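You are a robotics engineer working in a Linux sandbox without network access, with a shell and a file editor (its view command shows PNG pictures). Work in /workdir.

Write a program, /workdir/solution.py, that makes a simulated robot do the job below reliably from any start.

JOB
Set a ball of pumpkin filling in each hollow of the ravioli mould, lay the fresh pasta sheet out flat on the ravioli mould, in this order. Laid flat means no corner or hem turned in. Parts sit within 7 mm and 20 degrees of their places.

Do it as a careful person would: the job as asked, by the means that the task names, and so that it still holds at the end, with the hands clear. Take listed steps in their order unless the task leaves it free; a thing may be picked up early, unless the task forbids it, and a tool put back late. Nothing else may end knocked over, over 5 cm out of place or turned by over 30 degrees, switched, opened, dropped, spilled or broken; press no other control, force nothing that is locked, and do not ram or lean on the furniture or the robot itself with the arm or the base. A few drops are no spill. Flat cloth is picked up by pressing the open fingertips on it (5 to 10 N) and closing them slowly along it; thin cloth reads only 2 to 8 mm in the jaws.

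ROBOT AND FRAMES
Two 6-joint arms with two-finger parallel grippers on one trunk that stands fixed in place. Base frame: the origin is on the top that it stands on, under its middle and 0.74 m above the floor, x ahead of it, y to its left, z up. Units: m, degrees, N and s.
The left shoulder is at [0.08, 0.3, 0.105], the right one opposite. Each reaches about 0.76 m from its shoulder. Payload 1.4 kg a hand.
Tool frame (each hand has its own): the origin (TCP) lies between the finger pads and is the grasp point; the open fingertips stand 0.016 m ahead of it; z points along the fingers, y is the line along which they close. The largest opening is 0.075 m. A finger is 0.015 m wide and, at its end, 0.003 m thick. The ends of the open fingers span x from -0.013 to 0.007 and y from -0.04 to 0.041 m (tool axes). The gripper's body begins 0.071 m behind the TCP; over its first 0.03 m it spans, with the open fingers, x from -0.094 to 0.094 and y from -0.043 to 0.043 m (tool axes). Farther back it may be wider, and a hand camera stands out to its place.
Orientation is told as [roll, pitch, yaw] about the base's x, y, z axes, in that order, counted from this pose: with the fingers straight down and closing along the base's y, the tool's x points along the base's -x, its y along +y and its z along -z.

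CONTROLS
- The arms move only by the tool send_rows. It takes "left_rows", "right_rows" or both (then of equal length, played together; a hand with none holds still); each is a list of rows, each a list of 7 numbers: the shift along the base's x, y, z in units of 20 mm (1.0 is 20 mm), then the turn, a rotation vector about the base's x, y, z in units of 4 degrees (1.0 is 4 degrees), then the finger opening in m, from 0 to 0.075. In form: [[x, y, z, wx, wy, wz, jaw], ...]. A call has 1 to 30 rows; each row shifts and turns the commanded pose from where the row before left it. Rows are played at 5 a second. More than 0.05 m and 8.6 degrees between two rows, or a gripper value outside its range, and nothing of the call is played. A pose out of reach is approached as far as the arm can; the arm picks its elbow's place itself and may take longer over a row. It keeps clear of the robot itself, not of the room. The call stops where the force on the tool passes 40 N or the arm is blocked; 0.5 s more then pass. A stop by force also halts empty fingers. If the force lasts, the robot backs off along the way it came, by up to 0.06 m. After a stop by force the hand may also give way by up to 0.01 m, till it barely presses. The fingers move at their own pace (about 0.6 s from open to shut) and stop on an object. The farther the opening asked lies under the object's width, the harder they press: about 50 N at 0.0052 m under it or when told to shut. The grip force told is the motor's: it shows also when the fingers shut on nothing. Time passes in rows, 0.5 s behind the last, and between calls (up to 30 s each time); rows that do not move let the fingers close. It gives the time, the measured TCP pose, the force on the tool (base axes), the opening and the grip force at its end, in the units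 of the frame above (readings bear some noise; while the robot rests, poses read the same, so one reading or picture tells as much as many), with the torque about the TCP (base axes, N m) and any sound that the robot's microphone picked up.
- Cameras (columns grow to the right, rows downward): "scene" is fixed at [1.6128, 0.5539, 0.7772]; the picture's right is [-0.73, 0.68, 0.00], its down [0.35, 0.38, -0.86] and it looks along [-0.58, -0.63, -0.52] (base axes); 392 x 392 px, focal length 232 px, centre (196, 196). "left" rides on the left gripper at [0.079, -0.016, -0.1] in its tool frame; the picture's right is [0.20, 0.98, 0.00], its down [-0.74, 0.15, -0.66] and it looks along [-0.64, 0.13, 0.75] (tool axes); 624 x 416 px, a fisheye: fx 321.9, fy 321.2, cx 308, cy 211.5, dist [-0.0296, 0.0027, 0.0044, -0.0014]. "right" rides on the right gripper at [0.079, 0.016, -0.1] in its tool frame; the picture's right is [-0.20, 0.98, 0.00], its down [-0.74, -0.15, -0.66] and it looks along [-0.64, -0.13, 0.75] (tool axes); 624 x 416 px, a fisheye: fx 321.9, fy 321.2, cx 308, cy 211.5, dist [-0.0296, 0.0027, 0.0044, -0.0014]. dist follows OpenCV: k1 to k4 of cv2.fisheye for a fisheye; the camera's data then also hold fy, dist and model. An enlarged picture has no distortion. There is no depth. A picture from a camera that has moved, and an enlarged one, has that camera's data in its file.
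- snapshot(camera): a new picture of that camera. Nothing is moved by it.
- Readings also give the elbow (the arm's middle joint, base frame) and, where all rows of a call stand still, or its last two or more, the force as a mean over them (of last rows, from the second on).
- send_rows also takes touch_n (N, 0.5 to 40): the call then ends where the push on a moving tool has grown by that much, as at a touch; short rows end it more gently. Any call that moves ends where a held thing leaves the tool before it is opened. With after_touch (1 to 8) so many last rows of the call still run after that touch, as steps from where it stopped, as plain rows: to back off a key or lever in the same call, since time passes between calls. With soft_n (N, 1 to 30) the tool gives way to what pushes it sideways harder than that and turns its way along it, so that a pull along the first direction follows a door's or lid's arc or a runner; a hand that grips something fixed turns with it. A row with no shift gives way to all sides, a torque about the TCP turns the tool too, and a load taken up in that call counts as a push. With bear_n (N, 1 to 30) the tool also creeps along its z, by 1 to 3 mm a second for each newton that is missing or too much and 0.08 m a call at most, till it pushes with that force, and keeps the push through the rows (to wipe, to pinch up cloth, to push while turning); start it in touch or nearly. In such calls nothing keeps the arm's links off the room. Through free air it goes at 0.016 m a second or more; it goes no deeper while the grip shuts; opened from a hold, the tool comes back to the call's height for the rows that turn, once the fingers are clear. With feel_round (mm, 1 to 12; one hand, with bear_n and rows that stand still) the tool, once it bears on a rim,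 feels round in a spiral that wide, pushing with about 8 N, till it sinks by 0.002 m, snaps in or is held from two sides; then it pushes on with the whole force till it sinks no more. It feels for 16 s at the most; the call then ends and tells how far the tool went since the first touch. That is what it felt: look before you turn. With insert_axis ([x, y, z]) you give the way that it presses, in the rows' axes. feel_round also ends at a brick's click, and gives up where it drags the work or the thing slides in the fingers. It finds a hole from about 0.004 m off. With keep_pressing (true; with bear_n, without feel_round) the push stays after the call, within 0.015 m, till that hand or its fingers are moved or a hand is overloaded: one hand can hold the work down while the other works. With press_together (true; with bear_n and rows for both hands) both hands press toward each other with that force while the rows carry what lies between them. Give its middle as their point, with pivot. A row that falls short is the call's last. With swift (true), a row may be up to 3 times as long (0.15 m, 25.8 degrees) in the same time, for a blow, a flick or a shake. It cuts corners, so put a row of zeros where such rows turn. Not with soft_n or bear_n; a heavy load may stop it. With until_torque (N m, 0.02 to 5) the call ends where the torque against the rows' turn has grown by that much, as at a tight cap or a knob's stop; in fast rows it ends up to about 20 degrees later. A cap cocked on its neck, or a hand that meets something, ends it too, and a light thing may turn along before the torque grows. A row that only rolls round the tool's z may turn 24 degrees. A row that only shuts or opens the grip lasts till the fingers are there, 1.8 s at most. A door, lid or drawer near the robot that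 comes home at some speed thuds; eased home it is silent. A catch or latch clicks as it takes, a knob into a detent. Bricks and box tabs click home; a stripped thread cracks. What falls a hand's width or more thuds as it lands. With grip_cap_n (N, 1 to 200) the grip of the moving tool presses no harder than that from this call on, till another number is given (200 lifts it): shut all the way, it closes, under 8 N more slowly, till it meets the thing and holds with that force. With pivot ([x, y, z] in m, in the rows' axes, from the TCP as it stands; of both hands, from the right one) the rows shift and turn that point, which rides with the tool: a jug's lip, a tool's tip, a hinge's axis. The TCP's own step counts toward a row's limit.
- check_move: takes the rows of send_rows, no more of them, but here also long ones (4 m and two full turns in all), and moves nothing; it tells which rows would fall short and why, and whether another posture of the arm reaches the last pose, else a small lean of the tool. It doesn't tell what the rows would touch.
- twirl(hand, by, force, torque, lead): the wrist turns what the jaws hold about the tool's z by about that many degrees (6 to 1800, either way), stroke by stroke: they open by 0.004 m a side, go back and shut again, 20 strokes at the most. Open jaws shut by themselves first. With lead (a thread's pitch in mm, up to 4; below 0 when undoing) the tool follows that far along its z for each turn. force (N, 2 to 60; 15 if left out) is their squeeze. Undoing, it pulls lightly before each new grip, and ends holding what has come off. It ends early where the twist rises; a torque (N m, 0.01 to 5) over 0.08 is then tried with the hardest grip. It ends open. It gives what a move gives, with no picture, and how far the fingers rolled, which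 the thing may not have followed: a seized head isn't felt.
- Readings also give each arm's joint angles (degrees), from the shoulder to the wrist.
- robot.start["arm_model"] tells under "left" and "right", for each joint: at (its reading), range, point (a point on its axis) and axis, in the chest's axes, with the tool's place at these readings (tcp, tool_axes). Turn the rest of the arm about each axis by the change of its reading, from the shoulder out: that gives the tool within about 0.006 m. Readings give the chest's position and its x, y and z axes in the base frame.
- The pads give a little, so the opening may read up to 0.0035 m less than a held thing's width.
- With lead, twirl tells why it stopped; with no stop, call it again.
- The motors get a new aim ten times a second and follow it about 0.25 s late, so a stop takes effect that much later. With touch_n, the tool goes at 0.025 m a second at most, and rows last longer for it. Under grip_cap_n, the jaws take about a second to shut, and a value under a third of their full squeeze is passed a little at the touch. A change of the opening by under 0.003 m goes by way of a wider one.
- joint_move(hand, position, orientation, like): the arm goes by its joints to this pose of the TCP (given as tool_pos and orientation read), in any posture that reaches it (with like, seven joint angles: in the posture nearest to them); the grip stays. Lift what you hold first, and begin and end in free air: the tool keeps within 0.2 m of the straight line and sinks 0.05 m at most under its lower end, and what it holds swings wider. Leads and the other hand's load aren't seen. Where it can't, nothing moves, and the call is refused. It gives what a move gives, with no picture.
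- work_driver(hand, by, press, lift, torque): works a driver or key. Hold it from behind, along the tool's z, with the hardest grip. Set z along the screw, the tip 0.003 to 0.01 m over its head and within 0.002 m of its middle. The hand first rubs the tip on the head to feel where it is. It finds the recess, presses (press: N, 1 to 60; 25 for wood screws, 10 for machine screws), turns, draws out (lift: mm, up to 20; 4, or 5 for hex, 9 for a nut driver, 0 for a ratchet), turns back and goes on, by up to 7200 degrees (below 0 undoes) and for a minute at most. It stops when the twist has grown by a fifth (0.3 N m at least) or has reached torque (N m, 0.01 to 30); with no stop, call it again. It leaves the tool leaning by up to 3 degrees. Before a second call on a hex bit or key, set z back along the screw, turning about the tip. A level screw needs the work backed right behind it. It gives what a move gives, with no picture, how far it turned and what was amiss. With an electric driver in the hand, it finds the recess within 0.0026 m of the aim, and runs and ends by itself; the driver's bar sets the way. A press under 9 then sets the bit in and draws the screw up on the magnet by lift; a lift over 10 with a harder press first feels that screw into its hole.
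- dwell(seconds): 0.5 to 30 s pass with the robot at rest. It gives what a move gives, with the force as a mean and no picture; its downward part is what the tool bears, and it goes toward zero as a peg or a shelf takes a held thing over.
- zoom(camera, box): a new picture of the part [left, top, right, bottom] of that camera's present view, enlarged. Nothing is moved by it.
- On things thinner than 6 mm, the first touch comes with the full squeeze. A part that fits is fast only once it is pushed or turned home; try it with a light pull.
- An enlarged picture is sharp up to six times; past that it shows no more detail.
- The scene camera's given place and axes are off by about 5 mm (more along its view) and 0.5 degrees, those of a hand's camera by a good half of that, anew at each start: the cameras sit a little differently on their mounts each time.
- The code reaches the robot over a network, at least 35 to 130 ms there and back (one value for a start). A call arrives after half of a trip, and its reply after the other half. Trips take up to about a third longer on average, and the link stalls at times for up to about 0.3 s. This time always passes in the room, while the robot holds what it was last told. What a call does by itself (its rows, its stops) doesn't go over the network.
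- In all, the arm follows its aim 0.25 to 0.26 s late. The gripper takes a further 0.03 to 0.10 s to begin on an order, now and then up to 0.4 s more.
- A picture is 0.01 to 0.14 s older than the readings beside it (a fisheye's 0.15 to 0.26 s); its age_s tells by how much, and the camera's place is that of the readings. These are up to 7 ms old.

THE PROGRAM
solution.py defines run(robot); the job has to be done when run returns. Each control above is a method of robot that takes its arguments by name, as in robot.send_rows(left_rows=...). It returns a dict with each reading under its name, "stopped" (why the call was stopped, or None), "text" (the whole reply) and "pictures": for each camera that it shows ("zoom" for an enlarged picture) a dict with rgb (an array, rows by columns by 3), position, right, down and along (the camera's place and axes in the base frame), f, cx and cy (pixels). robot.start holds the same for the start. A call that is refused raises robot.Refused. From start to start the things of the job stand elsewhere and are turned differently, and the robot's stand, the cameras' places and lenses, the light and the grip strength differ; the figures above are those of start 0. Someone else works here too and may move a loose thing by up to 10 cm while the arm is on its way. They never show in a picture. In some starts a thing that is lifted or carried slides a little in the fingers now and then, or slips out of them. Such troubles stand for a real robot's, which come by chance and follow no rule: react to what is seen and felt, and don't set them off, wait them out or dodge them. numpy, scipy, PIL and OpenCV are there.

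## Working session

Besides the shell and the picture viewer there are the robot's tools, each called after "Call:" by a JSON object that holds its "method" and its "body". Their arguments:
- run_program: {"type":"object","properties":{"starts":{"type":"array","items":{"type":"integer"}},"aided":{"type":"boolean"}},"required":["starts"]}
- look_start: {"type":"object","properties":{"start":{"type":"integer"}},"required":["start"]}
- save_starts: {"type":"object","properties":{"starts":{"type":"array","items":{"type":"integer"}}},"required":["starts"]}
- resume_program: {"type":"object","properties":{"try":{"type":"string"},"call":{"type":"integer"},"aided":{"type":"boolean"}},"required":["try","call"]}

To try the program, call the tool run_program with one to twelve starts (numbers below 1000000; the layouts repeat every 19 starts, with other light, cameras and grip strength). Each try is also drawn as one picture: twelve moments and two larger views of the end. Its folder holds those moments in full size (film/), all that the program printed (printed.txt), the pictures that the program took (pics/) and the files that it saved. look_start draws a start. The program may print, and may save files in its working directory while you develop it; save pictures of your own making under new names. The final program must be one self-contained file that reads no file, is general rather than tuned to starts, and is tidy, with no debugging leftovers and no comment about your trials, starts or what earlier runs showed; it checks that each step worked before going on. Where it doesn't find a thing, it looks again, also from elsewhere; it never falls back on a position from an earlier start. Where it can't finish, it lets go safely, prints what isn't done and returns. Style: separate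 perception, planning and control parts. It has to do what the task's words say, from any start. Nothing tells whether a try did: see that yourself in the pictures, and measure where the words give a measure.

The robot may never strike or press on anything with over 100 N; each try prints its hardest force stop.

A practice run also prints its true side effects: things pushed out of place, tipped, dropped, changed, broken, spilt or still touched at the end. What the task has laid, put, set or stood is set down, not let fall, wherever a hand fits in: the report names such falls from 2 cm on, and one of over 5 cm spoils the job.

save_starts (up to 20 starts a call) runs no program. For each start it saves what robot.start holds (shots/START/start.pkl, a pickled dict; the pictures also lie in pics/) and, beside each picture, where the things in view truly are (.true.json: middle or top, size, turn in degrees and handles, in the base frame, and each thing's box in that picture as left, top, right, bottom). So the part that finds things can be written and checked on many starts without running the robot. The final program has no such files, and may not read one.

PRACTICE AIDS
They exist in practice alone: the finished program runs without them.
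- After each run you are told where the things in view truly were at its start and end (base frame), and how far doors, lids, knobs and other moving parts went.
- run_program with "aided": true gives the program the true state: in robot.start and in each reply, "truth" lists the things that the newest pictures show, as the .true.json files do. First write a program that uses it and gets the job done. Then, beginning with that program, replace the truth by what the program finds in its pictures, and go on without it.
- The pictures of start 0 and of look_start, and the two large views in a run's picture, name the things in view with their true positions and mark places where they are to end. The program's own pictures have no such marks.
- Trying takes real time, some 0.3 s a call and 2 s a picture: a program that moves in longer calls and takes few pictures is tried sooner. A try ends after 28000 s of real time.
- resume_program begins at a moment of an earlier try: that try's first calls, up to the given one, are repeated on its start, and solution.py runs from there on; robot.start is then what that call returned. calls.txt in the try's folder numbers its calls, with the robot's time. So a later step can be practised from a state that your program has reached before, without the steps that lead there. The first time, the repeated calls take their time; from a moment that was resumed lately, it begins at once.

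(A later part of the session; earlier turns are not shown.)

```bash
cd /workdir && cat src/a_common.py src/b_view.py src/c_ball.py src/d_mould.py
```

```text
"""Fill a ravioli mould with balls of filling and cover it with the pasta sheet.

Perception finds the things in pictures, planning turns them into hand poses,
control moves the hands and checks each step. Lengths are in metres and angles
in degrees, unless a name or a comment says otherwise.
"""
import contextlib
import copy
import itertools
from dataclasses import dataclass

import cv2
import numpy as np
from scipy import ndimage
from scipy.optimize import least_squares
from scipy.spatial.transform import Rotation

# ------------------------------------------------------------------ sizes

BALL_RADIUS = 0.0152
BALL_HEIGHT = 0.018          # of its middle, on the platter
SEAT_HEIGHT = 0.021          # of its middle, in a hollow
MOULD_TOP = 0.026
LINING = np.array([0.096, 0.066])          # half sizes of the dough in the mould
HOLLOW_RADIUS = 0.021
HOLLOWS = np.array([[x, y, 0.0] for x in (-0.062, 0.0, 0.062) for y in (-0.031, 0.031)])
MOULD = np.array([0.1, 0.07])
PLATE = np.array([0.115, 0.075])           # the pasta board is a plate with a raised block on it
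PLATE_TOP = 0.008
BLOCK = np.array([0.105, 0.047])
BLOCK_TOP = 0.028
SHEET = np.array([0.095, 0.065])
SHEET_THICKNESS = 0.0014
FINGER_REACH = 0.016         # fingertips ahead of the TCP
FINGERTIP = np.array([0.0058, 0.0016, FINGER_REACH])    # its corner that the camera sees, jaws shut
FULL_OPENING = 0.075
CAMERA = np.array([0.079, 0.0, -0.1])       # a hand's camera, in tool axes
CLEAR_SIGHT = np.array([-0.47, 0.0, 0.88])  # the middle of what it sees past the fingers
TABLE_TINT = np.array([0.15, 0.25])         # of the light wood: log of red over green and of green over blue
PASTA_TINT = 0.295                          # the least log of green over blue on pasta

UP = np.array([0.0, 0.0, 1.0])
FINGERS_DOWN = np.diag([-1.0, 1.0, -1.0])


# --------------------------------------------------------------- geometry

def turn(vector):
    """Rotation matrix of a rotation vector in radians."""
    return cv2.Rodrigues(np.asarray(vector, float))[0]


def turn_of(rotation):
    """Rotation vector, in radians, of a rotation matrix."""
    return Rotation.from_matrix(rotation).as_rotvec()


def about_z(angle):
    return turn([0.0, 0.0, np.radians(angle)])


def attitude(roll, pitch, yaw):
    """Tool axes for an orientation as the robot tells it."""
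    return Rotation.from_euler('xyz', [roll, pitch, yaw], degrees=True).as_matrix() @ FINGERS_DOWN


def heading(vector):
    return float(np.degrees(np.arctan2(vector[1], vector[0])))


def direction(angle):
    return about_z(angle)[:, 0]


def wrap(angle, period=360.0):
    return (angle + period / 2) % period - period / 2


def at_height(point, z):
    return np.array([point[0], point[1], z])


def flat_distance(a, b):
    return float(np.hypot(a[0] - b[0], a[1] - b[1]))


def unit(vectors):
    return vectors / np.linalg.norm(vectors, axis=-1, keepdims=True)


def outside(points, half):
    """How far points lie outside a rectangle round the origin; below zero inside it."""
    beyond = np.abs(np.asarray(points)[..., :2]) - half
    return np.linalg.norm(np.maximum(beyond, 0), axis=-1) + np.minimum(beyond.max(-1), 0)


def grid(half, spacing):
    """Level points all over a rectangle round the origin."""
    x, y = (np.arange(-int(h / spacing), int(h / spacing) + 1) * spacing for h in half)
    return np.array([[a, b, 0.0] for a in x for b in y])


@dataclass
class Pose:
    """Place and axes of a thing or a tool."""
    p: np.ndarray
    R: np.ndarray

    @property
    def yaw(self):
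        return heading(self.R[:, 0])

    def world(self, points):
        return np.asarray(points) @ self.R.T + self.p

    def local(self, points):
        return (np.asarray(points) - self.p) @ self.R

    def nudged(self, step):
        """Shifted by step[:3] and turned by step[3:] (radians) about its own origin."""
        return Pose(self.p + step[:3], turn(step[3:]) @ self.R)

    def slid(self, step):
        """Shifted by step[:2] on its level and turned by step[2] (radians) about the upright."""
        return self.nudged(np.array([step[0], step[1], 0.0, 0.0, 0.0, step[2]]))

    def shifted(self, offset):
        return Pose(self.p + offset, self.R)

    def carrying(self, before, other):
        """Where another pose has come to that rode along while this one came here from before."""
        return Pose(self.world(before.local(other.p)), self.R @ before.R.T @ other.R)

    def facing(self, yaw):
        """The same pose of a thing that is alike end for end, its x axis nearer to a yaw."""
        return self if abs(wrap(self.yaw - yaw)) <= 90 else Pose(self.p, self.R @ about_z(180))


# ============================================================= PERCEPTION

class View:
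    """A picture with the camera that took it."""

    def __init__(self, picture, gains=1.0):
        self.rgb = cv2.GaussianBlur(picture['rgb'] * np.float32(gains), (0, 0), 0.6)
        axes = np.array([picture['right'], picture['down'], picture['along']], float).T
        self.camera = Pose(np.array(picture['position'], float), Rotation.from_matrix(axes).as_matrix())
        self.focal = np.array([picture['f'], picture.get('fy', picture['f'])], float)
        self.centre = np.array([picture['cx'], picture['cy']], float) - 0.5
        self.fisheye = tuple(picture['dist']) if picture.get('model') == 'fisheye' else None
        self.usable = np.ones(self.rgb.shape[:2], np.float32)

    def _bend(self, angle):
        k, square = self.fisheye, angle * angle
        return 1 + square * (k[0] + square * (k[1] + square * (k[2] + square * k[3])))

    def project(self, points):
        c = self.camera.local(points)
        if self.fisheye is None:
            scale = 1 / np.maximum(c[..., 2], 1e-6)
        else:
            radius = np.hypot(c[..., 0], c[..., 1]) + 1e-12
            angle = np.minimum(np.arctan2(radius, c[..., 2]), 1.4)
            scale = angle * self._bend(angle) / radius
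        return self.centre + self.focal * c[..., :2] * scale[..., None]

    def rays(self, pixels):
        xy = (np.asarray(pixels, float) - self.centre) / self.focal
        if self.fisheye is None:
            z = np.ones(xy.shape[:-1])
        else:
            bent = np.linalg.norm(xy, axis=-1) + 1e-12
            angle = bent
            for _ in range(4):
                angle = bent / self._bend(angle)
            z = bent / np.tan(angle)
        return unit(np.concatenate([xy, z[..., None]], -1)) @ self.camera.R.T

    def on_level(self, pixels, z):
        rays = self.rays(pixels)
        reach = (z - self.camera.p[2]) / np.minimum(rays[..., 2], -1e-3)
        return self.camera.p + rays * reach[..., None]

    def middle(self):
        """The point of the table in the middle of the picture."""
        return self.on_level(np.array(self.usable.shape[::-1]) / 2, 0.0)

    def read(self, pixels, image=None):
        """Values at a 2-D array of pixel places, and whether each can be used."""
        pixels = pixels.astype(np.float32)
        u, v = pixels[..., 0], pixels[..., 1]
        values = cv2.remap(self.rgb if image is None else image, u, v, cv2.INTER_LINEAR)
        return values, cv2.remap(self.usable, u, v, cv2.INTER_LINEAR) > 0.99

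    def from_above(self, centre, half, z, cell):
        """The level z round a centre as a map: its points, colours and where it is seen."""
        steps = np.arange(-half, half + cell / 2, cell)
        x, y = np.meshgrid(centre[0] + steps, centre[1] + steps)
        points = np.dstack([x, y, np.full_like(x, z)])
        return (points, *self.read(self.project(points)))

    def without(self, mask):
        """The same view with some pixels left out of use."""
        view = copy.copy(self)
        view.usable = self.usable * ~mask
        return view

    def raised(self, height):
        """The same view from a camera that is in truth so much higher."""
        view = copy.copy(self)
        view.camera = self.camera.shifted(height * UP)
        return view

    def covered_by(self, points):
        """The pixels inside the convex outline of some points."""
        mask = np.zeros(self.usable.shape, np.uint8)
        pixels = np.round(np.clip(self.project(points), -5000, 5000)).astype(np.int32)
        cv2.fillConvexPoly(mask, cv2.convexHull(pixels), 1)
        return mask > 0


def colour_gains(view):
    """Gains for red, green and blue that take the colour cast out of a view in which the table top prevails."""
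    rows, columns = np.indices(view.usable.shape)
    points = view.on_level(np.dstack([columns, rows]), 0.0)
    colours = view.rgb[outside(points - [0.35, 0.0, 0.0], np.array([0.35, 0.6])) < 0]
    colours = colours[colours[:, 1] > 0.7 * np.percentile(colours[:, 1], 90)]
    redder, yellower = -np.median(np.diff(np.log(colours + 4)), 0) - TABLE_TINT
    return np.exp([-redder, 0.0, yellower])


def hand_view(picture, read_tool, tool, opening, mount, gains=1.0):
    """A hand camera's view as from the true tool pose, its mount corrected and the fingers masked."""
    view = View(picture, gains)
    view.camera = Pose(tool.world(read_tool.local(view.camera.p) + mount), tool.R @ read_tool.R.T @ view.camera.R)
    rows, columns = np.indices(view.usable.shape)
    view.usable[np.hypot(columns - view.centre[0], rows - view.centre[1]) > 335] = 0
    sections = ((0.0175, 0.007, 0.005), (-0.02, 0.013, 0.013), (-0.058, 0.021, 0.027))
    for side in (-1, 1):
        finger = [[x, side * (opening / 2 + y), z] for z, width, thickness in sections
                  for x in (-width, width) for y in (-0.001, thickness)]
        view.usable[view.covered_by(tool.world(finger))] = 0
    view.usable[int(view.project(tool.world([0.02, 0.0, -0.056]))[1]):] = 0
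    return view


def fingertip_pixel(view, expected):
    """The topmost point of the dark finger near a pixel, or None where its background is dark too."""
    u, v = np.round(expected).astype(int)
    fine = 4
    window = cv2.resize(view.rgb[v - 22:v + 26, u - 26:u + 27].max(-1), None, fx=fine, fy=fine,
                        interpolation=cv2.INTER_CUBIC)
    dark = np.percentile(window, 3)
    labels, _ = ndimage.label(window < (dark + np.median(window[:16 * fine])) / 2)
    sizes = np.bincount(labels[-1], minlength=2)
    rows, columns = np.nonzero(labels == 1 + sizes[1:].argmax())
    if len(rows) == 0 or rows.min() < 5 * fine:
        return None
    top = rows.min()
    tip = rows < top + 3 * fine
    column = window[:, int(columns[tip].mean())]
    behind, within = column[top - 5 * fine:top - 3 * fine].min(), column[min(top + 4 * fine, len(column) - 1)]
    if behind < 2 * dark or within > 1.45 * dark or not 13 < tip.sum() / fine ** 2 < 23:
        return None
    return np.array([u - 26 + (columns[tip].mean() + 0.5) / fine - 0.5, v - 22 + top / fine - 0.5])


def mount_error(picture, tool, opening):
    """How far a hand camera is from its given place (tool axes), told by the open fingertips."""
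    view = View(picture)
    tips = tool.world([(FINGERTIP + [0, opening / 2, 0]) * [1, side, 1] for side in (-1, 1)])
    seen = [fingertip_pixel(view, pixel) for pixel in view.project(tips)]
    if any(pixel is None for pixel in seen):
        return None
    fit = least_squares(lambda shift: (view.project(tips - tool.R @ shift) - seen).ravel(),
                        np.zeros(3), x_scale=0.001)
    return fit.x if np.abs(fit.fun).max() < 1.2 and np.linalg.norm(fit.x) < 0.02 else None


def find_edges(view, pixels, normals, reach, image=None):
    """Slide each pixel along its normal to the strongest edge within reach.

    With an image, an edge is a rise in it; without, any change of colour.
    Gives the new pixels and each edge's strength.
    """
    steps = np.arange(-reach - 1, reach + 1.25, 0.5)
    values, seen = view.read(pixels[:, None] + steps[None, :, None] * normals[:, None], image)
    slope = values[:, 3:] - values[:, :-3]
    if image is None:
        slope = np.linalg.norm(slope, axis=-1) / (values[..., 0].max(1, keepdims=True) + 20)
    slope = np.where(seen[:, 3:] & seen[:, :-3], slope, np.nan)
    peak = 1 + np.nan_to_num(slope[:, 1:-1], nan=-1e6).argmax(1)
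    before, top, after = (slope[np.arange(len(peak)), peak + k] for k in (-1, 0, 1))
    good = (top >= before) & (top >= after) & (seen.mean(1) > 0.6)
    fraction = np.nan_to_num(0.5 * (after - before) / (2 * top - before - after + 1e-6))
    offset = steps[peak] + 0.75 + 0.5 * np.clip(fraction, -1, 1)
    return pixels + offset[:, None] * normals, np.where(good, top, 0)


def rectangle_outline(half, spacing):
    """Points along a rectangle's sides, with their outward normals."""
    points, normals = [], []
    for axis in (0, 1):
        along = np.arange(spacing / 2, half[1 - axis] - 0.004, spacing)
        for sign in (-1, 1):
            for place in np.r_[-along[::-1], along]:
                point, normal = np.zeros(3), np.zeros(3)
                point[axis], point[1 - axis], normal[axis] = sign * half[axis], place, sign
                points.append(point)
                normals.append(normal)
    return np.array(points), np.array(normals)


def image_normals(view, points, normals):
    """Pixels of level outline points, and the outline's outward normals in the picture."""
    pixels = view.project(points)
    tangents = unit(view.project(points + 0.001 * np.cross(UP, normals)) - pixels)
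    across = tangents[:, ::-1] * [1, -1]
    outward = view.project(points + 0.001 * normals) - pixels
    return pixels, across * np.sign((across * outward).sum(1))[:, None]


def window_mean(values, seen, window):
    """Mean of the seen values in a window round each cell of a map, and the share that is seen."""
    kernel = (window / window.sum()).astype(np.float32)
    share = cv2.filter2D(seen.astype(np.float32), -1, kernel, borderType=cv2.BORDER_CONSTANT)
    total = cv2.filter2D(values * seen, -1, kernel, borderType=cv2.BORDER_CONSTANT)
    return total / np.maximum(share, 1e-3), share


def best_poses(scores, yaws, points, centre, half, least, count):
    """The level poses at the peaks of maps of scores, one map for each yaw; best first."""
    best, best_yaw = scores.max(0), yaws[scores.argmax(0)]
    best[np.abs(points - centre)[..., :2].max(-1) > half] = 0
    poses = []
    while len(poses) < count and best.max() >= least:
        at = np.unravel_index(best.argmax(), best.shape)
        poses.append(Pose(points[at], about_z(best_yaw[at])))
        best[np.linalg.norm(points - points[at], axis=-1) < 0.025] = 0
    return poses

# ------------------------------------------------------------------ balls

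def filling_mask(view):
    red, green, blue = np.moveaxis(cv2.GaussianBlur(view.rgb, (0, 0), 0.8), -1, 0)
    orange = (blue < 0.56 * green) & (blue < 0.36 * red) & (green < 0.74 * red) & (red > 45)
    return ndimage.binary_opening(ndimage.binary_fill_holes(orange))


def ring_pixels(view, axis, angle, count=48):
    """Pixels on a cone round a line of sight, with their outward normals."""
    first = unit(np.cross(axis, view.camera.R[:, 0]))
    around = np.linspace(0, 2 * np.pi, count, endpoint=False)[:, None]
    spokes = np.cos(around) * first + np.sin(around) * np.cross(axis, first)
    pixels = view.project(view.camera.p + axis + np.tan(angle) * spokes)
    return pixels, unit(pixels - view.project(view.camera.p + axis))


def fit_cone(rays, axis, angle, pixel):
    """The axis and half angle of the cone on which most rays lie, and which do."""
    def misses(x):
        return (np.arccos(np.clip(rays @ unit(turn(x[:3]) @ axis), -1, 1)) - x[3]) / pixel

    fit = least_squares(lambda x: np.r_[misses(x), x[:3] @ axis / pixel], np.r_[0, 0, 0, angle],
                        loss='cauchy', f_scale=0.8, x_scale=pixel)
    return turn(fit.x[:3]) @ axis, fit.x[3], np.abs(misses(fit.x)) < 1.3


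@dataclass
class Ball:
    p: np.ndarray          # its middle, placed along the line of sight by its apparent size
    sight: np.ndarray      # that line's direction
    whole: float           # the share of its outline that was seen

    def on_level(self, z):
        return self.p + self.sight * (z - self.p[2]) / min(self.sight[2], -1e-3)


def find_balls(view):
    """Every round orange thing in a view, taken to be a ball."""
    labels, count = ndimage.label(filling_mask(view))
    pixel = 1 / view.focal[0]
    balls = []
    for index, box in enumerate(ndimage.find_objects(labels), 1):
        blob = np.pad(labels[box] == index, 1)
        if blob.sum() < 20:
            continue
        depth = ndimage.distance_transform_edt(blob)
        smallest = max(2.5, 0.55 * depth.max())
        while True:
            row, column = np.unravel_index(depth.argmax(), depth.shape)
            radius = depth[row, column]
            if radius < smallest:
                break
            rows, columns = np.indices(depth.shape)
            depth[np.hypot(rows - row, columns - column) < 1.6 * radius] = 0
            axis = view.rays([box[1].start + column - 1, box[0].start + row - 1])
            ball = fit_ball(view, axis, (radius + 0.5) * pixel)
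            if ball is not None and all(ball.sight @ other.sight < np.cos(radius * pixel) for other in balls):
                balls.append(ball)
    return balls


def fit_ball(view, axis, angle):
    pixel = 1 / view.focal[0]
    for reach in (max(3.0, 0.3 * angle / pixel), max(2.0, 0.12 * angle / pixel), 2.0):
        pixels, normals = ring_pixels(view, axis, angle)
        found, strength = find_edges(view, pixels, normals, round(reach))
        good = strength > 0.06
        if good.sum() < 12:
            return None
        axis, angle, inside = fit_cone(view.rays(found[good]), axis, angle, pixel)
        if not 2 * pixel < angle < 0.4:
            return None
    if inside.sum() < 14:
        return None
    return Ball(view.camera.p + axis * BALL_RADIUS / np.sin(angle), axis, inside.sum() / len(pixels))


def ball_near(view, point):
    """The ball whose middle is expected near a point, or None."""
    towards = point - view.camera.p
    ball = fit_ball(view, unit(towards), BALL_RADIUS / np.linalg.norm(towards))
    return ball if ball is not None and np.linalg.norm(ball.p - point) < 0.014 else None

# ------------------------------------------------------------------ mould

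def ring_mean(values, seen, inner, outer, cell):
    """Mean of the seen values in a ring round each cell of a map, and the share that is seen."""
    steps = np.arange(-int(outer / cell), int(outer / cell) + 1) * cell
    distance = np.hypot(*np.meshgrid(steps, steps))
    return window_mean(values, seen, (distance >= inner) & (distance <= outer))


def mould_guesses(view, centre, half, yaws, count):
    """Level poses at which a map shows six dark discs in a field of dough, best first."""
    cell = 0.003
    points, colours, seen = view.from_above(centre, half + 0.12, MOULD_TOP, cell)
    green, blue = colours[..., 1] + 10, colours[..., 2] + 10
    disc, disc_seen = ring_mean(green, seen, 0, 0.017, cell)
    ring, ring_seen = ring_mean(green, seen, 0.023, 0.029, cell)
    spread = np.sqrt(np.maximum(ring_mean(green ** 2, seen, 0.023, 0.029, cell)[0] - ring ** 2, 0))
    yellow = 1 - ring_mean(blue, seen, 0.023, 0.029, cell)[0] / (ring + 1)
    hollow = np.clip((ring - disc - 0.7 * spread) / (ring + 1), -0.05, 0.2) * np.clip(yellow / 0.08 - 1.5, 0, 1)
    hollow = np.where((disc_seen > 0.35) & (ring_seen > 0.35), hollow, 0.02).astype(np.float32)
    hollow = cv2.GaussianBlur(cv2.dilate(hollow, np.ones((3, 3))), (0, 0), 1.0)

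    def shifted(offset):
        move = np.float32([[1, 0, -offset[0] / cell], [0, 1, -offset[1] / cell]])
        return cv2.warpAffine(hollow, move, hollow.shape[::-1], borderValue=0.02)

    scores = np.array([sum(shifted(o) for o in HOLLOWS @ about_z(yaw).T) for yaw in yaws])
    return best_poses(scores, yaws, points, centre, half, 0.3, count)


def fit_mould(view, pose, tilt_spread):
    """Refine a mould's pose on the edges of its hollows and lining; gives it and its support."""
    spokes = np.array([direction(angle) for angle in range(0, 360, 12)])
    border, border_normals = rectangle_outline(LINING, 0.006)
    model = np.vstack([(HOLLOWS[:, None] + HOLLOW_RADIUS * spokes).reshape(-1, 3), border])
    outward = np.vstack([np.tile(spokes, (len(HOLLOWS), 1)), border_normals])
    parts = np.r_[np.repeat(np.arange(6), len(spokes)), 8 + border_normals @ [1, 2, 0]].astype(int)
    rims = parts < 6
    scale = view.focal[0] / np.linalg.norm(pose.p - view.camera.p)
    around = cv2.dilate(view.rgb[..., 0], np.ones((9, 9)))
    around = cv2.GaussianBlur(around, (0, 0), 6) + 20
    light, grey = (view.rgb @ np.float32(mix) / around for mix in ((0.5, 0.5, 0), (-0.6, -0.4, 1)))
    for reach in (0.007, 0.005, 0.003, 0.002, 0.0015):
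        pixels, normals = image_normals(view, pose.world(model), outward @ pose.R.T)
        reach = max(2, round(reach * scale))
        found, strength = np.zeros_like(pixels), np.zeros(len(pixels))
        found[rims], strength[rims] = find_edges(view, pixels[rims], normals[rims], reach, light)
        found[~rims], strength[~rims] = find_edges(view, pixels[~rims], normals[~rims], reach, grey)
        good = strength > 0.03
        if good.sum() < 40:
            return pose, 0.0

        def misses(step, start=pose):
            moved = start.nudged(step)
            edges = ((view.project(moved.world(model[good])) - found[good]) * normals[good]).sum(1)
            level = np.r_[moved.R[:2, 2] / np.radians(tilt_spread), (moved.p[2] - MOULD_TOP) / (0.005 * tilt_spread)]
            return np.r_[edges, np.tile(level, 4) / 2]

        fit = least_squares(misses, np.zeros(6), loss='soft_l1', f_scale=0.6, x_scale=[0.001] * 3 + [0.01] * 3)
        pose = pose.nudged(fit.x)
    agrees = np.zeros(len(model), bool)
    agrees[good] = np.abs(fit.fun[:good.sum()]) < max(1.0, 0.0008 * scale)
    colours, seen = (values[0] for values in view.read(pixels[None]))
    seen &= rims | good | (colours[:, 0] < 0.98 * view.rgb[..., 0].max())      # an overexposed border shows no edge
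    shares = [agrees[parts == part].sum() / (seen & (parts == part)).sum()
              for part in np.unique(parts) if (seen & (parts == part)).sum() >= 10]
    if len(shares) < 4:
        return pose, 0.0
    return pose, float(np.mean(shares) - 0.12 * sum(share < 0.25 for share in shares) - 0.015 * (10 - len(shares)))


def find_mould(view, centre, half, yaw=0.0, turned=90, tilt_spread=3.0, least=0.55):
    """The pose of the middle of the mould's top, within half of a centre and turned so far at most from a yaw."""
    yaws = yaw + np.arange(-turned, turned + 1, 3 if turned < 10 else 4)
    guesses = mould_guesses(view, centre, half, yaws, 1 if half < 0.03 else 5)
    bare = view.without(ndimage.binary_dilation(filling_mask(view), iterations=2))
    pose, support = max((fit_mould(bare, guess, tilt_spread) for guess in guesses),
                        key=lambda fit: fit[1], default=(None, 0))
    return pose if support > least else None


def filled_hollows(view, mould):
    """For each hollow, whether a ball is seen in it, and whether the hollow is in sight."""
    tops = view.project(mould.world(HOLLOWS + [0, 0, 0.002]))
    filling = cv2.blur(filling_mask(view).astype(np.float32), (5, 5))
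    covered, seen = (values[0] for values in view.read(tops[None], filling))
    return covered > 0.5, seen



def seated_balls(view):
    """Where the orange patches of a ball's size lie, if they are balls in hollows."""
    labels, count = ndimage.label(filling_mask(view))
    middles = np.reshape(ndimage.center_of_mass(labels > 0, labels, range(1, count + 1)), (-1, 2))
    points = view.on_level(middles[:, ::-1], SEAT_HEIGHT)
    radii = np.sqrt(np.bincount(labels.ravel())[1:] / np.pi) / view.focal[0] * np.linalg.norm(points - view.camera.p, axis=1)
    return points[np.abs(radii / BALL_RADIUS - 1) < 0.3]


def gaps(points, others):
    """The distance from each point to the nearest of some others."""
    return np.linalg.norm(points[:, None, :2] - others[:, :2], axis=-1).min(1, initial=np.inf)


def mould_under(balls):
    """The pose of a full mould from the places of its balls, if five at least are among them; else None."""
    rows = [Pose((a + b) / 2, about_z(heading(b - a))) for a, b in itertools.permutations(balls, 2)
            if abs(flat_distance(a, b) - 2 * HOLLOWS[-1, 0]) < 0.015]
    for pose in (row.shifted(HOLLOWS[-1, 1] * row.R[:, 1]) for row in rows):
        taken = HOLLOWS[gaps(pose.world(HOLLOWS), balls) < 0.012]
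        if len(taken) >= 5:
            fit = least_squares(lambda step: gaps(pose.slid(step).world(taken), balls), np.zeros(3), x_scale=[1, 1, 10])
            return pose.slid(fit.x)
    return None
```

```bash
cd /workdir && cat src/e_sheet.py src/f_cover.py src/m_plan.py
```

```text
# -------------------------------------------------------- sheet and board

@dataclass
class Support:
    """A raised level top that the sheet can lie on."""
    pose: Pose
    half: np.ndarray

    def overhang(self, points):
        return outside(self.pose.local(points), self.half)

    def outward(self, points):
        local = self.pose.local(points)
        beyond = np.sign(local) * np.maximum(np.abs(local) - np.r_[self.half, np.inf], 0)
        return unit(beyond + [1e-9, 0, 0]) @ self.pose.R.T


def drape(points, supports):
    """Where points of a flat sheet come to lie when it hangs from its supports down to the table."""
    overhangs = [0.0, 0.015, 0.025, 0.032, 0.043, 0.06]
    sag = [0.0, 0.02, 0.18, 0.43, 0.93, 1.0]
    pull = [0.0, 0.0, 0.0005, 0.002, 0.006, 0.007]
    result = points * [1, 1, 0]
    for support in supports:
        overhang = support.overhang(points)
        hung = points - support.outward(points) * np.interp(overhang, overhangs, pull)[:, None]
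        hung[:, 2] = SHEET_THICKNESS + support.pose.p[2] * (1 - np.interp(overhang, overhangs, sag))
        result = np.where(hung[:, 2:] > result[:, 2:], hung, result)
    return result


def tints(view):
    """How red and how yellow each pixel is, whatever its brightness."""
    red, green, blue = np.moveaxis(np.log(cv2.GaussianBlur(view.rgb, (0, 0), 0.9) + 4), -1, 0)
    return red - green, green - blue


def dough_image(view):
    """High on pasta, lower on the table and lowest on the board and the filling."""
    redness, yellowness = tints(view)
    too_red = np.clip(redness - 0.25, 0, np.where(yellowness > 0.55, 0.18, 0.08))
    return (np.minimum(yellowness, 0.55) - 2.5 * too_red).astype(np.float32)


def board_mask(view):
    redness, yellowness = tints(view)
    green = view.rgb[..., 1]
    wood = (redness > 0.25) & (yellowness < 0.55) & (green > 14) & (green < 0.7 * np.percentile(green, 90))
    return ndimage.binary_closing(ndimage.binary_opening(wood, iterations=2), iterations=2)


def band_mean(values, seen, centre, half, yaw, cell):
    """Mean of the seen values in a turned rectangle beside each cell of a map, and the share that is seen."""
    steps = np.arange(-int(0.15 / cell), int(0.15 / cell) + 1) * cell
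    cells = np.dstack([*np.meshgrid(steps, steps), np.zeros((len(steps),) * 2)]) @ about_z(yaw)
    return window_mean(values, seen, outside(cells[..., :2] - centre, half) < 0)


def sheet_guesses(view, dough, centre, half, yaws, count):
    """Flat poses at which a map shows a patch of dough of the sheet's size, best first."""
    cell, band = 0.005, 0.009
    points, _, seen = view.from_above(centre, half + 0.14, 0.02, cell)
    values = view.read(view.project(points), dough)[0]
    scores = []
    for yaw in yaws:
        core, core_seen = band_mean(values, seen, np.zeros(2), SHEET - 0.01, yaw, cell)
        score = np.where((core_seen > 0.4) & (core > PASTA_TINT - 0.02), 0.0, -1.0)
        for normal in np.array([[1, 0], [-1, 0], [0, 1], [0, -1]]):
            size = np.where(normal, band, SHEET - 0.005)
            (inner, inner_seen), (outer, outer_seen) = (
                band_mean(values, seen, normal * (SHEET + side * (band + 0.004)), size, yaw, cell) for side in (-1, 1))
            step = np.minimum(inner, core + 0.02) - outer
            score += np.where(np.minimum(inner_seen, outer_seen) > 0.3, np.clip(step, -0.05, 0.14), 0.03)
        scores.append(score)
    return best_poses(np.array(scores), yaws, points, centre, half, 0.2, count)


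def fit_sheet(view, dough, pose, supports, focus=None, height_spread=0.01):
    """Refine a sheet's flat pose on its outline, above all near a focus.

    A hand camera's height may be off by about height_spread, which the sheet's apparent size tells.
    Gives the pose, its support, and the view from the camera's height so found.
    """
    model, outward = rectangle_outline(SHEET, 0.004)
    sides = (outward @ [1, 2, 0]).astype(int)
    height_spread = height_spread if view.fisheye else 0.0003
    scale, given = view.focal[0] / np.linalg.norm(pose.p - view.camera.p), view.camera.p[2]
    for reach in (0.018, 0.011, 0.006, 0.004):
        flat = pose.world(model)
        points = drape(flat, supports)
        pixels, normals = image_normals(view, points, outward @ pose.R.T)
        found, strength = find_edges(view, pixels, normals, max(2, round(reach * scale)), -dough)
        overhang = np.min([support.overhang(flat) for support in supports], 0)
        facing = ((outward @ pose.R.T) * (view.camera.p - points)).sum(1) > 0
        trust = np.interp(overhang, [0.012, 0.028], [1, 0]) * np.where(facing, 0.6, 0.85) + np.where(facing, 0.4, 0.15)
        if focus is not None:
            trust *= 0.1 + 1 / (1 + (np.linalg.norm((flat - focus)[:, :2], axis=1) / 0.085) ** 6)
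        good = strength > 0.015
        if good.sum() < 25:
            return pose, 0.0, view
        rays = view.rays(found)
        hit = view.on_level(found, points[:, 2]) + flat - points
        weight = trust * np.clip(-rays[:, 2], 0.2, 1) * good

        def misses(step, start=pose):
            moved = hit - rays * step[3] / np.minimum(rays[:, 2:], -0.1)
            return ((start.slid(step).local(moved) - model) * outward).sum(1)

        def residuals(step, lift=view.camera.p[2] - given):
            return np.r_[misses(step) * weight, 0.05 * step[:2], 0.005 * step[2],
                         np.full(4, (lift + step[3]) * 0.001 / height_spread)]

        fit = least_squares(residuals, np.zeros(4), loss='cauchy', f_scale=0.1 * reach + 0.0003,
                            x_scale=[0.001, 0.001, 0.01, 0.002])
        pose, view = pose.slid(fit.x), view.raised(fit.x[3])
    agrees = good & (np.abs(misses(fit.x)) * np.clip(-rays[:, 2], 0.2, 1) < 0.0035)
    seen = view.read(pixels[None])[1][0]
    if focus is not None:
        return pose, float(np.average(agrees, weights=seen * trust ** 2 + 1e-6)), view
    shares = [agrees[seen & (sides == side)].mean() for side in np.unique(sides) if (seen & (sides == side)).sum() > 7]
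    return pose, float(np.mean(shares + [0.3] * (4 - len(shares)))), view


def fit_board(view, sheet, near=None, anywhere=False):
    """The top of the block of the board under or beside a sheet, or None, and the share of its silhouette that fits."""
    wood = board_mask(view) & (view.usable > 0)
    rows, columns = np.indices(wood.shape)
    pixels = np.dstack([columns, rows]).astype(float)
    labels, _ = ndimage.label(wood & (np.linalg.norm((view.on_level(pixels, 0.015) - sheet.p)[..., :2], axis=-1) < 0.26))
    beside = np.unique(labels[view.covered_by(sheet.world(grid(SHEET + 0.016, 0.004)))])
    wood = np.isin(labels, [label for label in beside if label and (labels == label).sum() > 30])
    border = wood & ~ndimage.binary_erosion(wood)
    if border.sum() < 40:
        return None, 0.0
    every = max(1, border.sum() // 350)
    hidden = ndimage.binary_dilation((view.usable == 0) | (view.rgb[..., 1] < 20), iterations=4, border_value=1)
    hidden |= view.covered_by(sheet.world(grid(SHEET + 0.008, 0.004)))
    free = ~hidden[border][::every]
    crossings = [(view.on_level(pixels[border][::every], z), half)
                 for z, half in ((0.0, PLATE), (PLATE_TOP, PLATE), (BLOCK_TOP - 0.001, BLOCK))]
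    if free.sum() < 20:
        return None, 0.0

    def misses(step, start, inward):
        board = start.slid(step)
        beyond = np.min([outside(board.local(points), half) for points, half in crossings], 0)
        return np.maximum(beyond, inward * free * beyond)

    centre = at_height((crossings[1][0].mean(0) + sheet.p) / 2, BLOCK_TOP)
    starts = [near] * (near is not None) + [Pose(centre, about_z(yaw)) for yaw in range(0, 180, 20)] * anywhere
    fits = []
    for board in starts:
        for loss, tolerance, inward in (('soft_l1', 0.006, 0.3), ('cauchy', 0.002, 1.0)):
            fit = least_squares(misses, np.zeros(3), loss=loss, f_scale=tolerance, x_scale=[0.001, 0.001, 0.01],
                                args=(board, inward), max_nfev=30)
            board = board.slid(fit.x)
        fits.append((fit.cost, np.mean(np.abs(fit.fun[free]) < 0.005), board))
    _, agreeing, board = min(fits, key=lambda fit: fit[0])
    return board, agreeing


def doubt(view, dough, sheet, supports):
    """The share of a sheet's supposed face that shows something else than pasta."""
    core, seen = view.read(view.project(drape(sheet.world(grid(SHEET - 0.01, 0.005)), supports))[None], dough)
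    return np.mean(core[seen] < 0.15) if seen.mean() > 0.3 and np.percentile(core[seen], 60) > PASTA_TINT else 1.0


def find_sheet(view, centre, half, mould, last_board=None):
    """The flat pose of a sheet that is not on the mould, with its board's pose or None; None if there is no sheet."""
    view = view.without(view.covered_by(mould.world(grid(MOULD, 0.005))))
    dough = dough_image(view)
    results = []
    for guess in sheet_guesses(view, dough, centre, half, np.arange(0, 180, 7.5), 3):
        sheet, board, seen_from = fit_sheet(view, dough, guess, [Support(guess, SHEET + 0.1)])[0], last_board, view
        for least in (0.35, 0.55):
            board, agreeing = fit_board(seen_from, sheet, board, least < 0.5 or board is None)
            board = board if agreeing > least else None
            sheet, support, seen_from = fit_sheet(view, dough, sheet, supports_of(board, mould))
        support -= 1.5 * doubt(seen_from, dough, sheet, supports_of(board, mould))
        results.append((support + 0.15 * agreeing, sheet, board))
        if support > 0.75 and board is not None:
            break
    support, sheet, board = max(results, key=lambda result: result[0], default=(0, None, None))
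    return (sheet, board) if support > 0.62 else None


def supports_of(board, mould):
    return [Support(mould, MOULD)] + ([] if board is None else [Support(board, BLOCK)])


# ------------------------------------------------- the sheet on the mould

LAID = np.array([0.0955, 0.0665])      # half sizes of the sheet as it lies over the balls


def hem_height(points):
    """How high the sheet's hems stand over the mould's top at points in its axes; the balls bear them up."""
    borne = np.interp(np.abs(points[..., 0]), [0.05, 0.09], [0.0065, 0.002])
    return borne - np.interp(outside(points, MOULD), [0.0, 0.015, 0.03, 0.045], [0.0, 0.004, 0.014, 0.028])


def level_at(brightness, values, chosen, share):
    """For each cell of a map, the value under which a share of the chosen cells of like brightness stay."""
    parts = np.array_split(np.argsort(brightness[chosen]), 16)
    return np.interp(brightness, [np.median(brightness[chosen][part]) for part in parts],
                     [np.percentile(values[chosen][part], share) for part in parts])


def cover_map(view, mould, cell):
    """A map, in the mould's axes, of where a sheet lies on or beside it: 1 for sheet, -1 for none, 0 if unknown.

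    The sheet is of one colour with the lining, so before that only the balls tell anything, bare or hidden.
    """
    steps = np.arange(-0.2, 0.2 + cell / 2, cell)
    cells = np.dstack([*np.meshgrid(steps, steps), np.zeros((len(steps),) * 2)])
    points = cells + hem_height(cells)[..., None] * UP
    pixels = view.project(mould.world(points))
    dough, seen = view.read(pixels, dough_image(view))
    ball = view.read(pixels, filling_mask(view).astype(np.float32))[0] > 0.5
    eye = mould.local(view.camera.p)
    beyond = outside(eye + (points - eye) * eye[2] / (eye - points)[..., 2:], LINING)
    inner, outer = seen & (beyond < 0) & ~ball, seen & (beyond > 0.015) & (beyond < 0.05)
    if inner.sum() < 500 or outer.sum() < 500:
        return cells, np.zeros_like(dough)
    brightness = view.read(pixels)[0][..., 1]      # highlights are paler
    pasta = level_at(brightness, dough, inner, 50)
    table = np.minimum(level_at(brightness, dough, outer, 50), pasta - 0.05)
    cover = np.clip((dough - (pasta + table) / 2) / (0.3 * (pasta - table)), -1, 1)
    brink = np.round((np.clip(cells[..., :2], -MOULD - 0.002, MOULD + 0.002) - steps[0]) / cell).astype(int)
    cover[(cover[brink[..., 1], brink[..., 0]] > 0) & (cover < 0)] *= 0.1      # over the edge it may hang out of sight
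    seats = gaps(cells.reshape(-1, 3), HOLLOWS).reshape(ball.shape) < 0.011
    cover = np.where(beyond > 0.0005, np.minimum(cover, beyond < 0.03), np.where(ball, -2.0, seats))
    return cells, (cover * seen).astype(np.float32)


def place_cover(cells, cover):
    """The pose of the sheet that agrees best with a cover map."""
    cell = cells[0, 1, 0] - cells[0, 0, 0]
    window = tuple(int(round(2 * half / cell)) | 1 for half in LAID)
    best = -np.inf, None
    for yaw in np.arange(-36, 36.1, 1.0):
        places = cells @ about_z(yaw).T
        pixels = ((places[..., :2] - cells[0, 0, :2]) / cell).astype(np.float32)
        turned = cv2.remap(cover, pixels[..., 0], pixels[..., 1], cv2.INTER_LINEAR)
        area = cv2.boxFilter(turned, -1, window, normalize=False, borderType=cv2.BORDER_CONSTANT) * cell ** 2
        score = area - 0.008 * np.linalg.norm(places, axis=-1) - 4e-6 * abs(yaw)
        at = np.unravel_index(score.argmax(), score.shape)
        if score[at] > best[0]:
            best = score[at], Pose(places[at], about_z(yaw))
    return best[1]


def trace_hem(view, mould, sheet, normal):
    """How far a hem lies beyond its expected place, at its middle and per length along it; or None.

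    The sheet is smooth, so the hem is the first edge that is met from within.
    """
    tangent, step = np.cross(UP, normal), 0.0005
    along = np.arange(-1, 1.01, 0.02) * (np.abs(tangent[:2]) @ LAID - 0.018)
    across = np.arange(-0.02, 0.012, step)
    points = sheet.world(along[:, None, None] * tangent + (across[:, None] + np.abs(normal[:2]) @ LAID) * normal)
    colours, seen = view.read(view.project(mould.world(points + hem_height(points)[..., None] * UP)))
    slope = np.linalg.norm(ndimage.gaussian_filter(np.log(colours + 8), (4, 1.2, 0), order=(0, 1, 0)), axis=-1)
    least = max(0.005, 3.5 * np.median(slope[:, :12]))
    peaks = (slope > least) & (slope >= ndimage.maximum_filter1d(slope, 5, axis=1))
    peaks[:, :8] = False
    good = peaks.any(1) & ndimage.binary_erosion(seen.all(1), iterations=8, border_value=1)
    if good.mean() < 0.5:
        return None
    offsets = across[peaks.argmax(1)][good]
    fit = least_squares(lambda line: line[0] + line[1] * along[good] - offsets, [np.median(offsets), 0.0],
                        loss='soft_l1', f_scale=0.002, x_scale=[0.001, 0.01])
    return fit.x if np.median(np.abs(fit.fun)) < 0.0025 else None


def sheet_on_mould(view, mould):
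    """The sheet's pose in the mould's axes, whether its head is rucked, and the area that speaks against that pose."""
    cell = 0.001
    cells, cover = cover_map(view, mould, cell)
    sheet = place_cover(cells, cover)
    beyond = outside(sheet.local(cells), LAID)
    amiss = (beyond < -0.003) & (cover < -0.5) | (beyond > 0.005) & (beyond < 0.03) & (cover > 0.5)
    near, head = np.array([0.0, np.sign(mould.local(view.camera.p)[1]), 0.0]), np.array([1.0, 0.0, 0.0])
    for normal in (near, -head):
        line = trace_hem(view, mould, sheet, normal)
        if line is not None:
            sheet = sheet.slid([*(line[0] * sheet.R @ normal)[:2], -line[1] * (normal is near)])
    line = trace_hem(view, mould, sheet, head)
    short = 0.008 if line is None else -line[0]
    sheet = sheet.shifted((0.001 - 0.35 * short) * sheet.R @ head)      # a ruck takes up length near the head
    return sheet, short > 0.0065, amiss.sum() * cell ** 2

# =============================================================== PLANNING

class Kinematics:
    """What one arm can reach, from the robot's own model of it and the error learnt about that."""

    LEAST_BEND = 20      # of the elbow; in a straight arm the joints' friction reads as a large force

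    def __init__(self, model, chest):
        joints = [i for i, axis in enumerate(model['axis']) if np.linalg.norm(axis) > 0.5]
        self.zero = np.radians(model['at'])[joints]
        self.limits = np.radians(model['range'])[joints]
        self.points = np.array(model['point'])[joints] + chest
        self.axes = unit(np.array(model['axis'])[joints])
        upper, fore = unit(np.diff(self.points[1:4], axis=0))
        self.limits[2, 0] = self.zero[2] - np.arccos(upper @ fore) + np.radians(self.LEAST_BEND)
        self.tool = Pose(np.array(model['tcp']) + chest,
                         Rotation.from_matrix(np.array(model['tool_axes']).T).as_matrix())
        self.base = at_height(self.points[0], 0.0)
        self.error = np.zeros((2, 3))      # shift and turn from read to true, in axes that swing with the arm

    def azimuth(self, point):
        return heading(point - self.base)

    def radius(self, point):
        return flat_distance(point, self.base)

    def swing(self, point):
        return about_z(self.azimuth(point))

    def true(self, read):
        return read.nudged((self.error @ self.swing(read.p).T).ravel())

    def read(self, true):
        return true.nudged(-(self.error @ self.swing(true.p).T).ravel())

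    def forward(self, angles):
        """The tool's pose, and each joint's place and axis."""
        link, points, axes = Pose(np.zeros(3), np.eye(3)), [], []
        for point, axis, angle in zip(self.points, self.axes, angles - self.zero):
            points.append(link.world(point))
            axes.append(link.R @ axis)
            rotation = turn(axis * angle)
            link = Pose(link.world(point - rotation @ point), link.R @ rotation)
        return Pose(link.world(self.tool.p), link.R @ self.tool.R), np.array(points), np.array(axes)

    def reaches(self, pose, margin=4):
        """Whether joint angles that stay a margin inside their ranges give a tool pose."""
        pose = self.read(pose)
        low, high = self.limits[:, 0] + np.radians(margin), self.limits[:, 1] - np.radians(margin)
        angles = np.radians([self.azimuth(pose.p - 0.15 * pose.R[:, 2]) * self.axes[0, 2], 15, 100, 50, 90, 0])
        jaws = self.forward(angles)[0].R.T @ pose.R[:, 1]
        angles[5] = np.arctan2(-jaws[0], jaws[1]) * np.sign(self.axes[5] @ self.tool.R[:, 2])
        for _ in range(20):
            angles = np.clip(angles, low, high)
            tool, points, axes = self.forward(angles)
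            error = np.r_[pose.p - tool.p, 0.15 * turn_of(pose.R @ tool.R.T)]
            if np.linalg.norm(error) < 3e-4:
                return True
            jacobian = np.vstack([np.cross(axes, tool.p - points).T, 0.15 * axes.T])
            step = np.linalg.solve(jacobian.T @ jacobian + 1e-5 * np.eye(6), jacobian.T @ error)
            angles = angles + step * min(1, 0.4 / np.abs(step).max())
        return False

    def leaned(self, pose, margin=3):
        """The pose, leaned outwards about the fingertips as far as it takes to reach it; or None."""
        axis = -direction(self.azimuth(pose.p) + 90)
        for lean in range(0, 66, 3):
            candidate = tips_at(tips_of(pose), turn(axis * np.radians(lean)) @ pose.R)
            if self.reaches(candidate, margin):
                return candidate
        return None

    def line(self, start, goal, step):
        """Poses on the straight way from start to goal, leaned where they must be."""
        return [self.leaned(pose, 2) or pose for pose in straight(start, goal, step)[:-1]] + [goal]

    def arc(self, start, goal, step):
        """Poses from start to goal that swing round the shoulder."""
        def polar(pose):
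            azimuth = self.azimuth(pose.p)
            relative = about_z(-azimuth) @ pose.R @ FINGERS_DOWN
            return np.r_[azimuth, self.radius(pose.p), pose.p[2],
                         Rotation.from_matrix(relative).as_euler('xyz', degrees=True)]

        def pose_of(x):
            return Pose(self.base + x[1] * direction(x[0]) + x[2] * UP, attitude(x[3], x[4], x[5] + x[0]))

        first, last = polar(start), polar(goal)
        rough = [pose_of(x) for x in np.linspace(first, last, 9)]
        count = 8 * max(steps_between(a, b, step) for a, b in zip(rough, rough[1:]))
        between = [pose_of(x) for x in np.linspace(first, last, int(count) + 2)[1:-1]]
        return [self.leaned(pose, 2) or pose for pose in between] + [goal]

    def routes(self, start, goal, clearance, step):
        """Ways from start to goal that keep the TCP above a clearance, the shortest first."""
        def raised(pose, height, radius=0.0):
            point = at_height(pose.p, max(pose.p[2], height))
            point += direction(self.azimuth(point)) * max(0.0, radius - self.radius(point))
            return self.leaned(Pose(point, pose.R), 2) or Pose(point, pose.R)

        if flat_distance(start.p, goal.p) < 0.012 and steps_between(start, goal, 1.0) < 3:
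            yield self.line(start, goal, 0.02)
        for height, radius in ((clearance, 0.0), (clearance, 0.24), (0.13, 0.0), (0.17, 0.3)):
            stops = [raised(start, height), raised(start, height, radius),
                     raised(goal, height, radius), raised(goal, height)]
            path = self.line(start, stops[0], 0.02)
            for a, b in zip(stops, stops[1:]):
                path += self.arc(a, b, step)
            yield path + self.line(stops[-1], goal, 0.02)


def tips_of(pose):
    return pose.world([0.0, 0.0, FINGER_REACH])


def tips_at(point, axes):
    return Pose(point - FINGER_REACH * axes[:, 2], axes)


def steps_between(start, goal, step, turn_step=7.0):
    return max(np.linalg.norm(goal.p - start.p) / step,
               np.degrees(np.linalg.norm(turn_of(goal.R @ start.R.T))) / turn_step)


def straight(start, goal, step, turn_step=7.0):
    """Evenly spaced poses on the straight way from start to goal."""
    count = max(1, int(np.ceil(steps_between(start, goal, step, turn_step))))
    change = np.r_[goal.p - start.p, turn_of(goal.R @ start.R.T)]
    return [start.nudged(change * i / count) for i in range(1, count + 1)]


def parking_pose(kinematics):
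    azimuth = 70 * np.sign(kinematics.base[1])
    return Pose(kinematics.base + 0.27 * direction(azimuth) + 0.14 * UP, attitude(0, 0, azimuth))


def view_poses(kinematics, point, height, yaw=None):
    """Poses at a height from which the hand's camera looks at a point, facing a yaw if it can; best first."""
    azimuth = kinematics.azimuth(point)
    least = np.interp(kinematics.radius(point), [0.11, 0.2], [75, 0])
    yaws = [azimuth - np.sign(azimuth) * aside for aside in (least, min(least + 40, 95), -45, 90)]
    for yaw in yaws if yaw is None else [azimuth + wrap(yaw - azimuth, 180)] + yaws:
        for lean in range(0, 46, 3):
            axes = turn(-direction(azimuth + 90) * np.radians(lean)) @ attitude(0, 0, yaw)
            camera, sight = axes @ CAMERA, axes @ CLEAR_SIGHT
            place = at_height(point - camera - sight * (MOULD_TOP - height - camera[2]) / sight[2], height)
            place += direction(kinematics.azimuth(place)) * max(0.0, 0.14 - kinematics.radius(place))
            if kinematics.reaches(Pose(place, axes), 3):
                yield Pose(place, axes)
                break


def pitches(preferred=0):
    """The hand's pitches, from the preferred one outwards; below zero the fingers point away from the camera."""
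    return sorted(range(-36, 33, 4), key=lambda pitch: abs(pitch - preferred + 1))


def stances(kinematics, point, pitch):
    """Attitudes of one pitch, fingertips level, in which the arm can work at a point; the handiest first."""
    azimuth = kinematics.azimuth(point)
    stations = [at_height(point + 0.012 * direction(azimuth), z) for z in (0.085, 0.028)]
    for aside in (0, 30, -30, 60, -60, 90, -90):
        axes = attitude(0, pitch, azimuth - aside * np.sign(azimuth))
        if all(kinematics.reaches(Pose(station, axes)) for station in stations):
            yield axes
        elif aside == 0 and kinematics.radius(point) > 0.3:
            return
```

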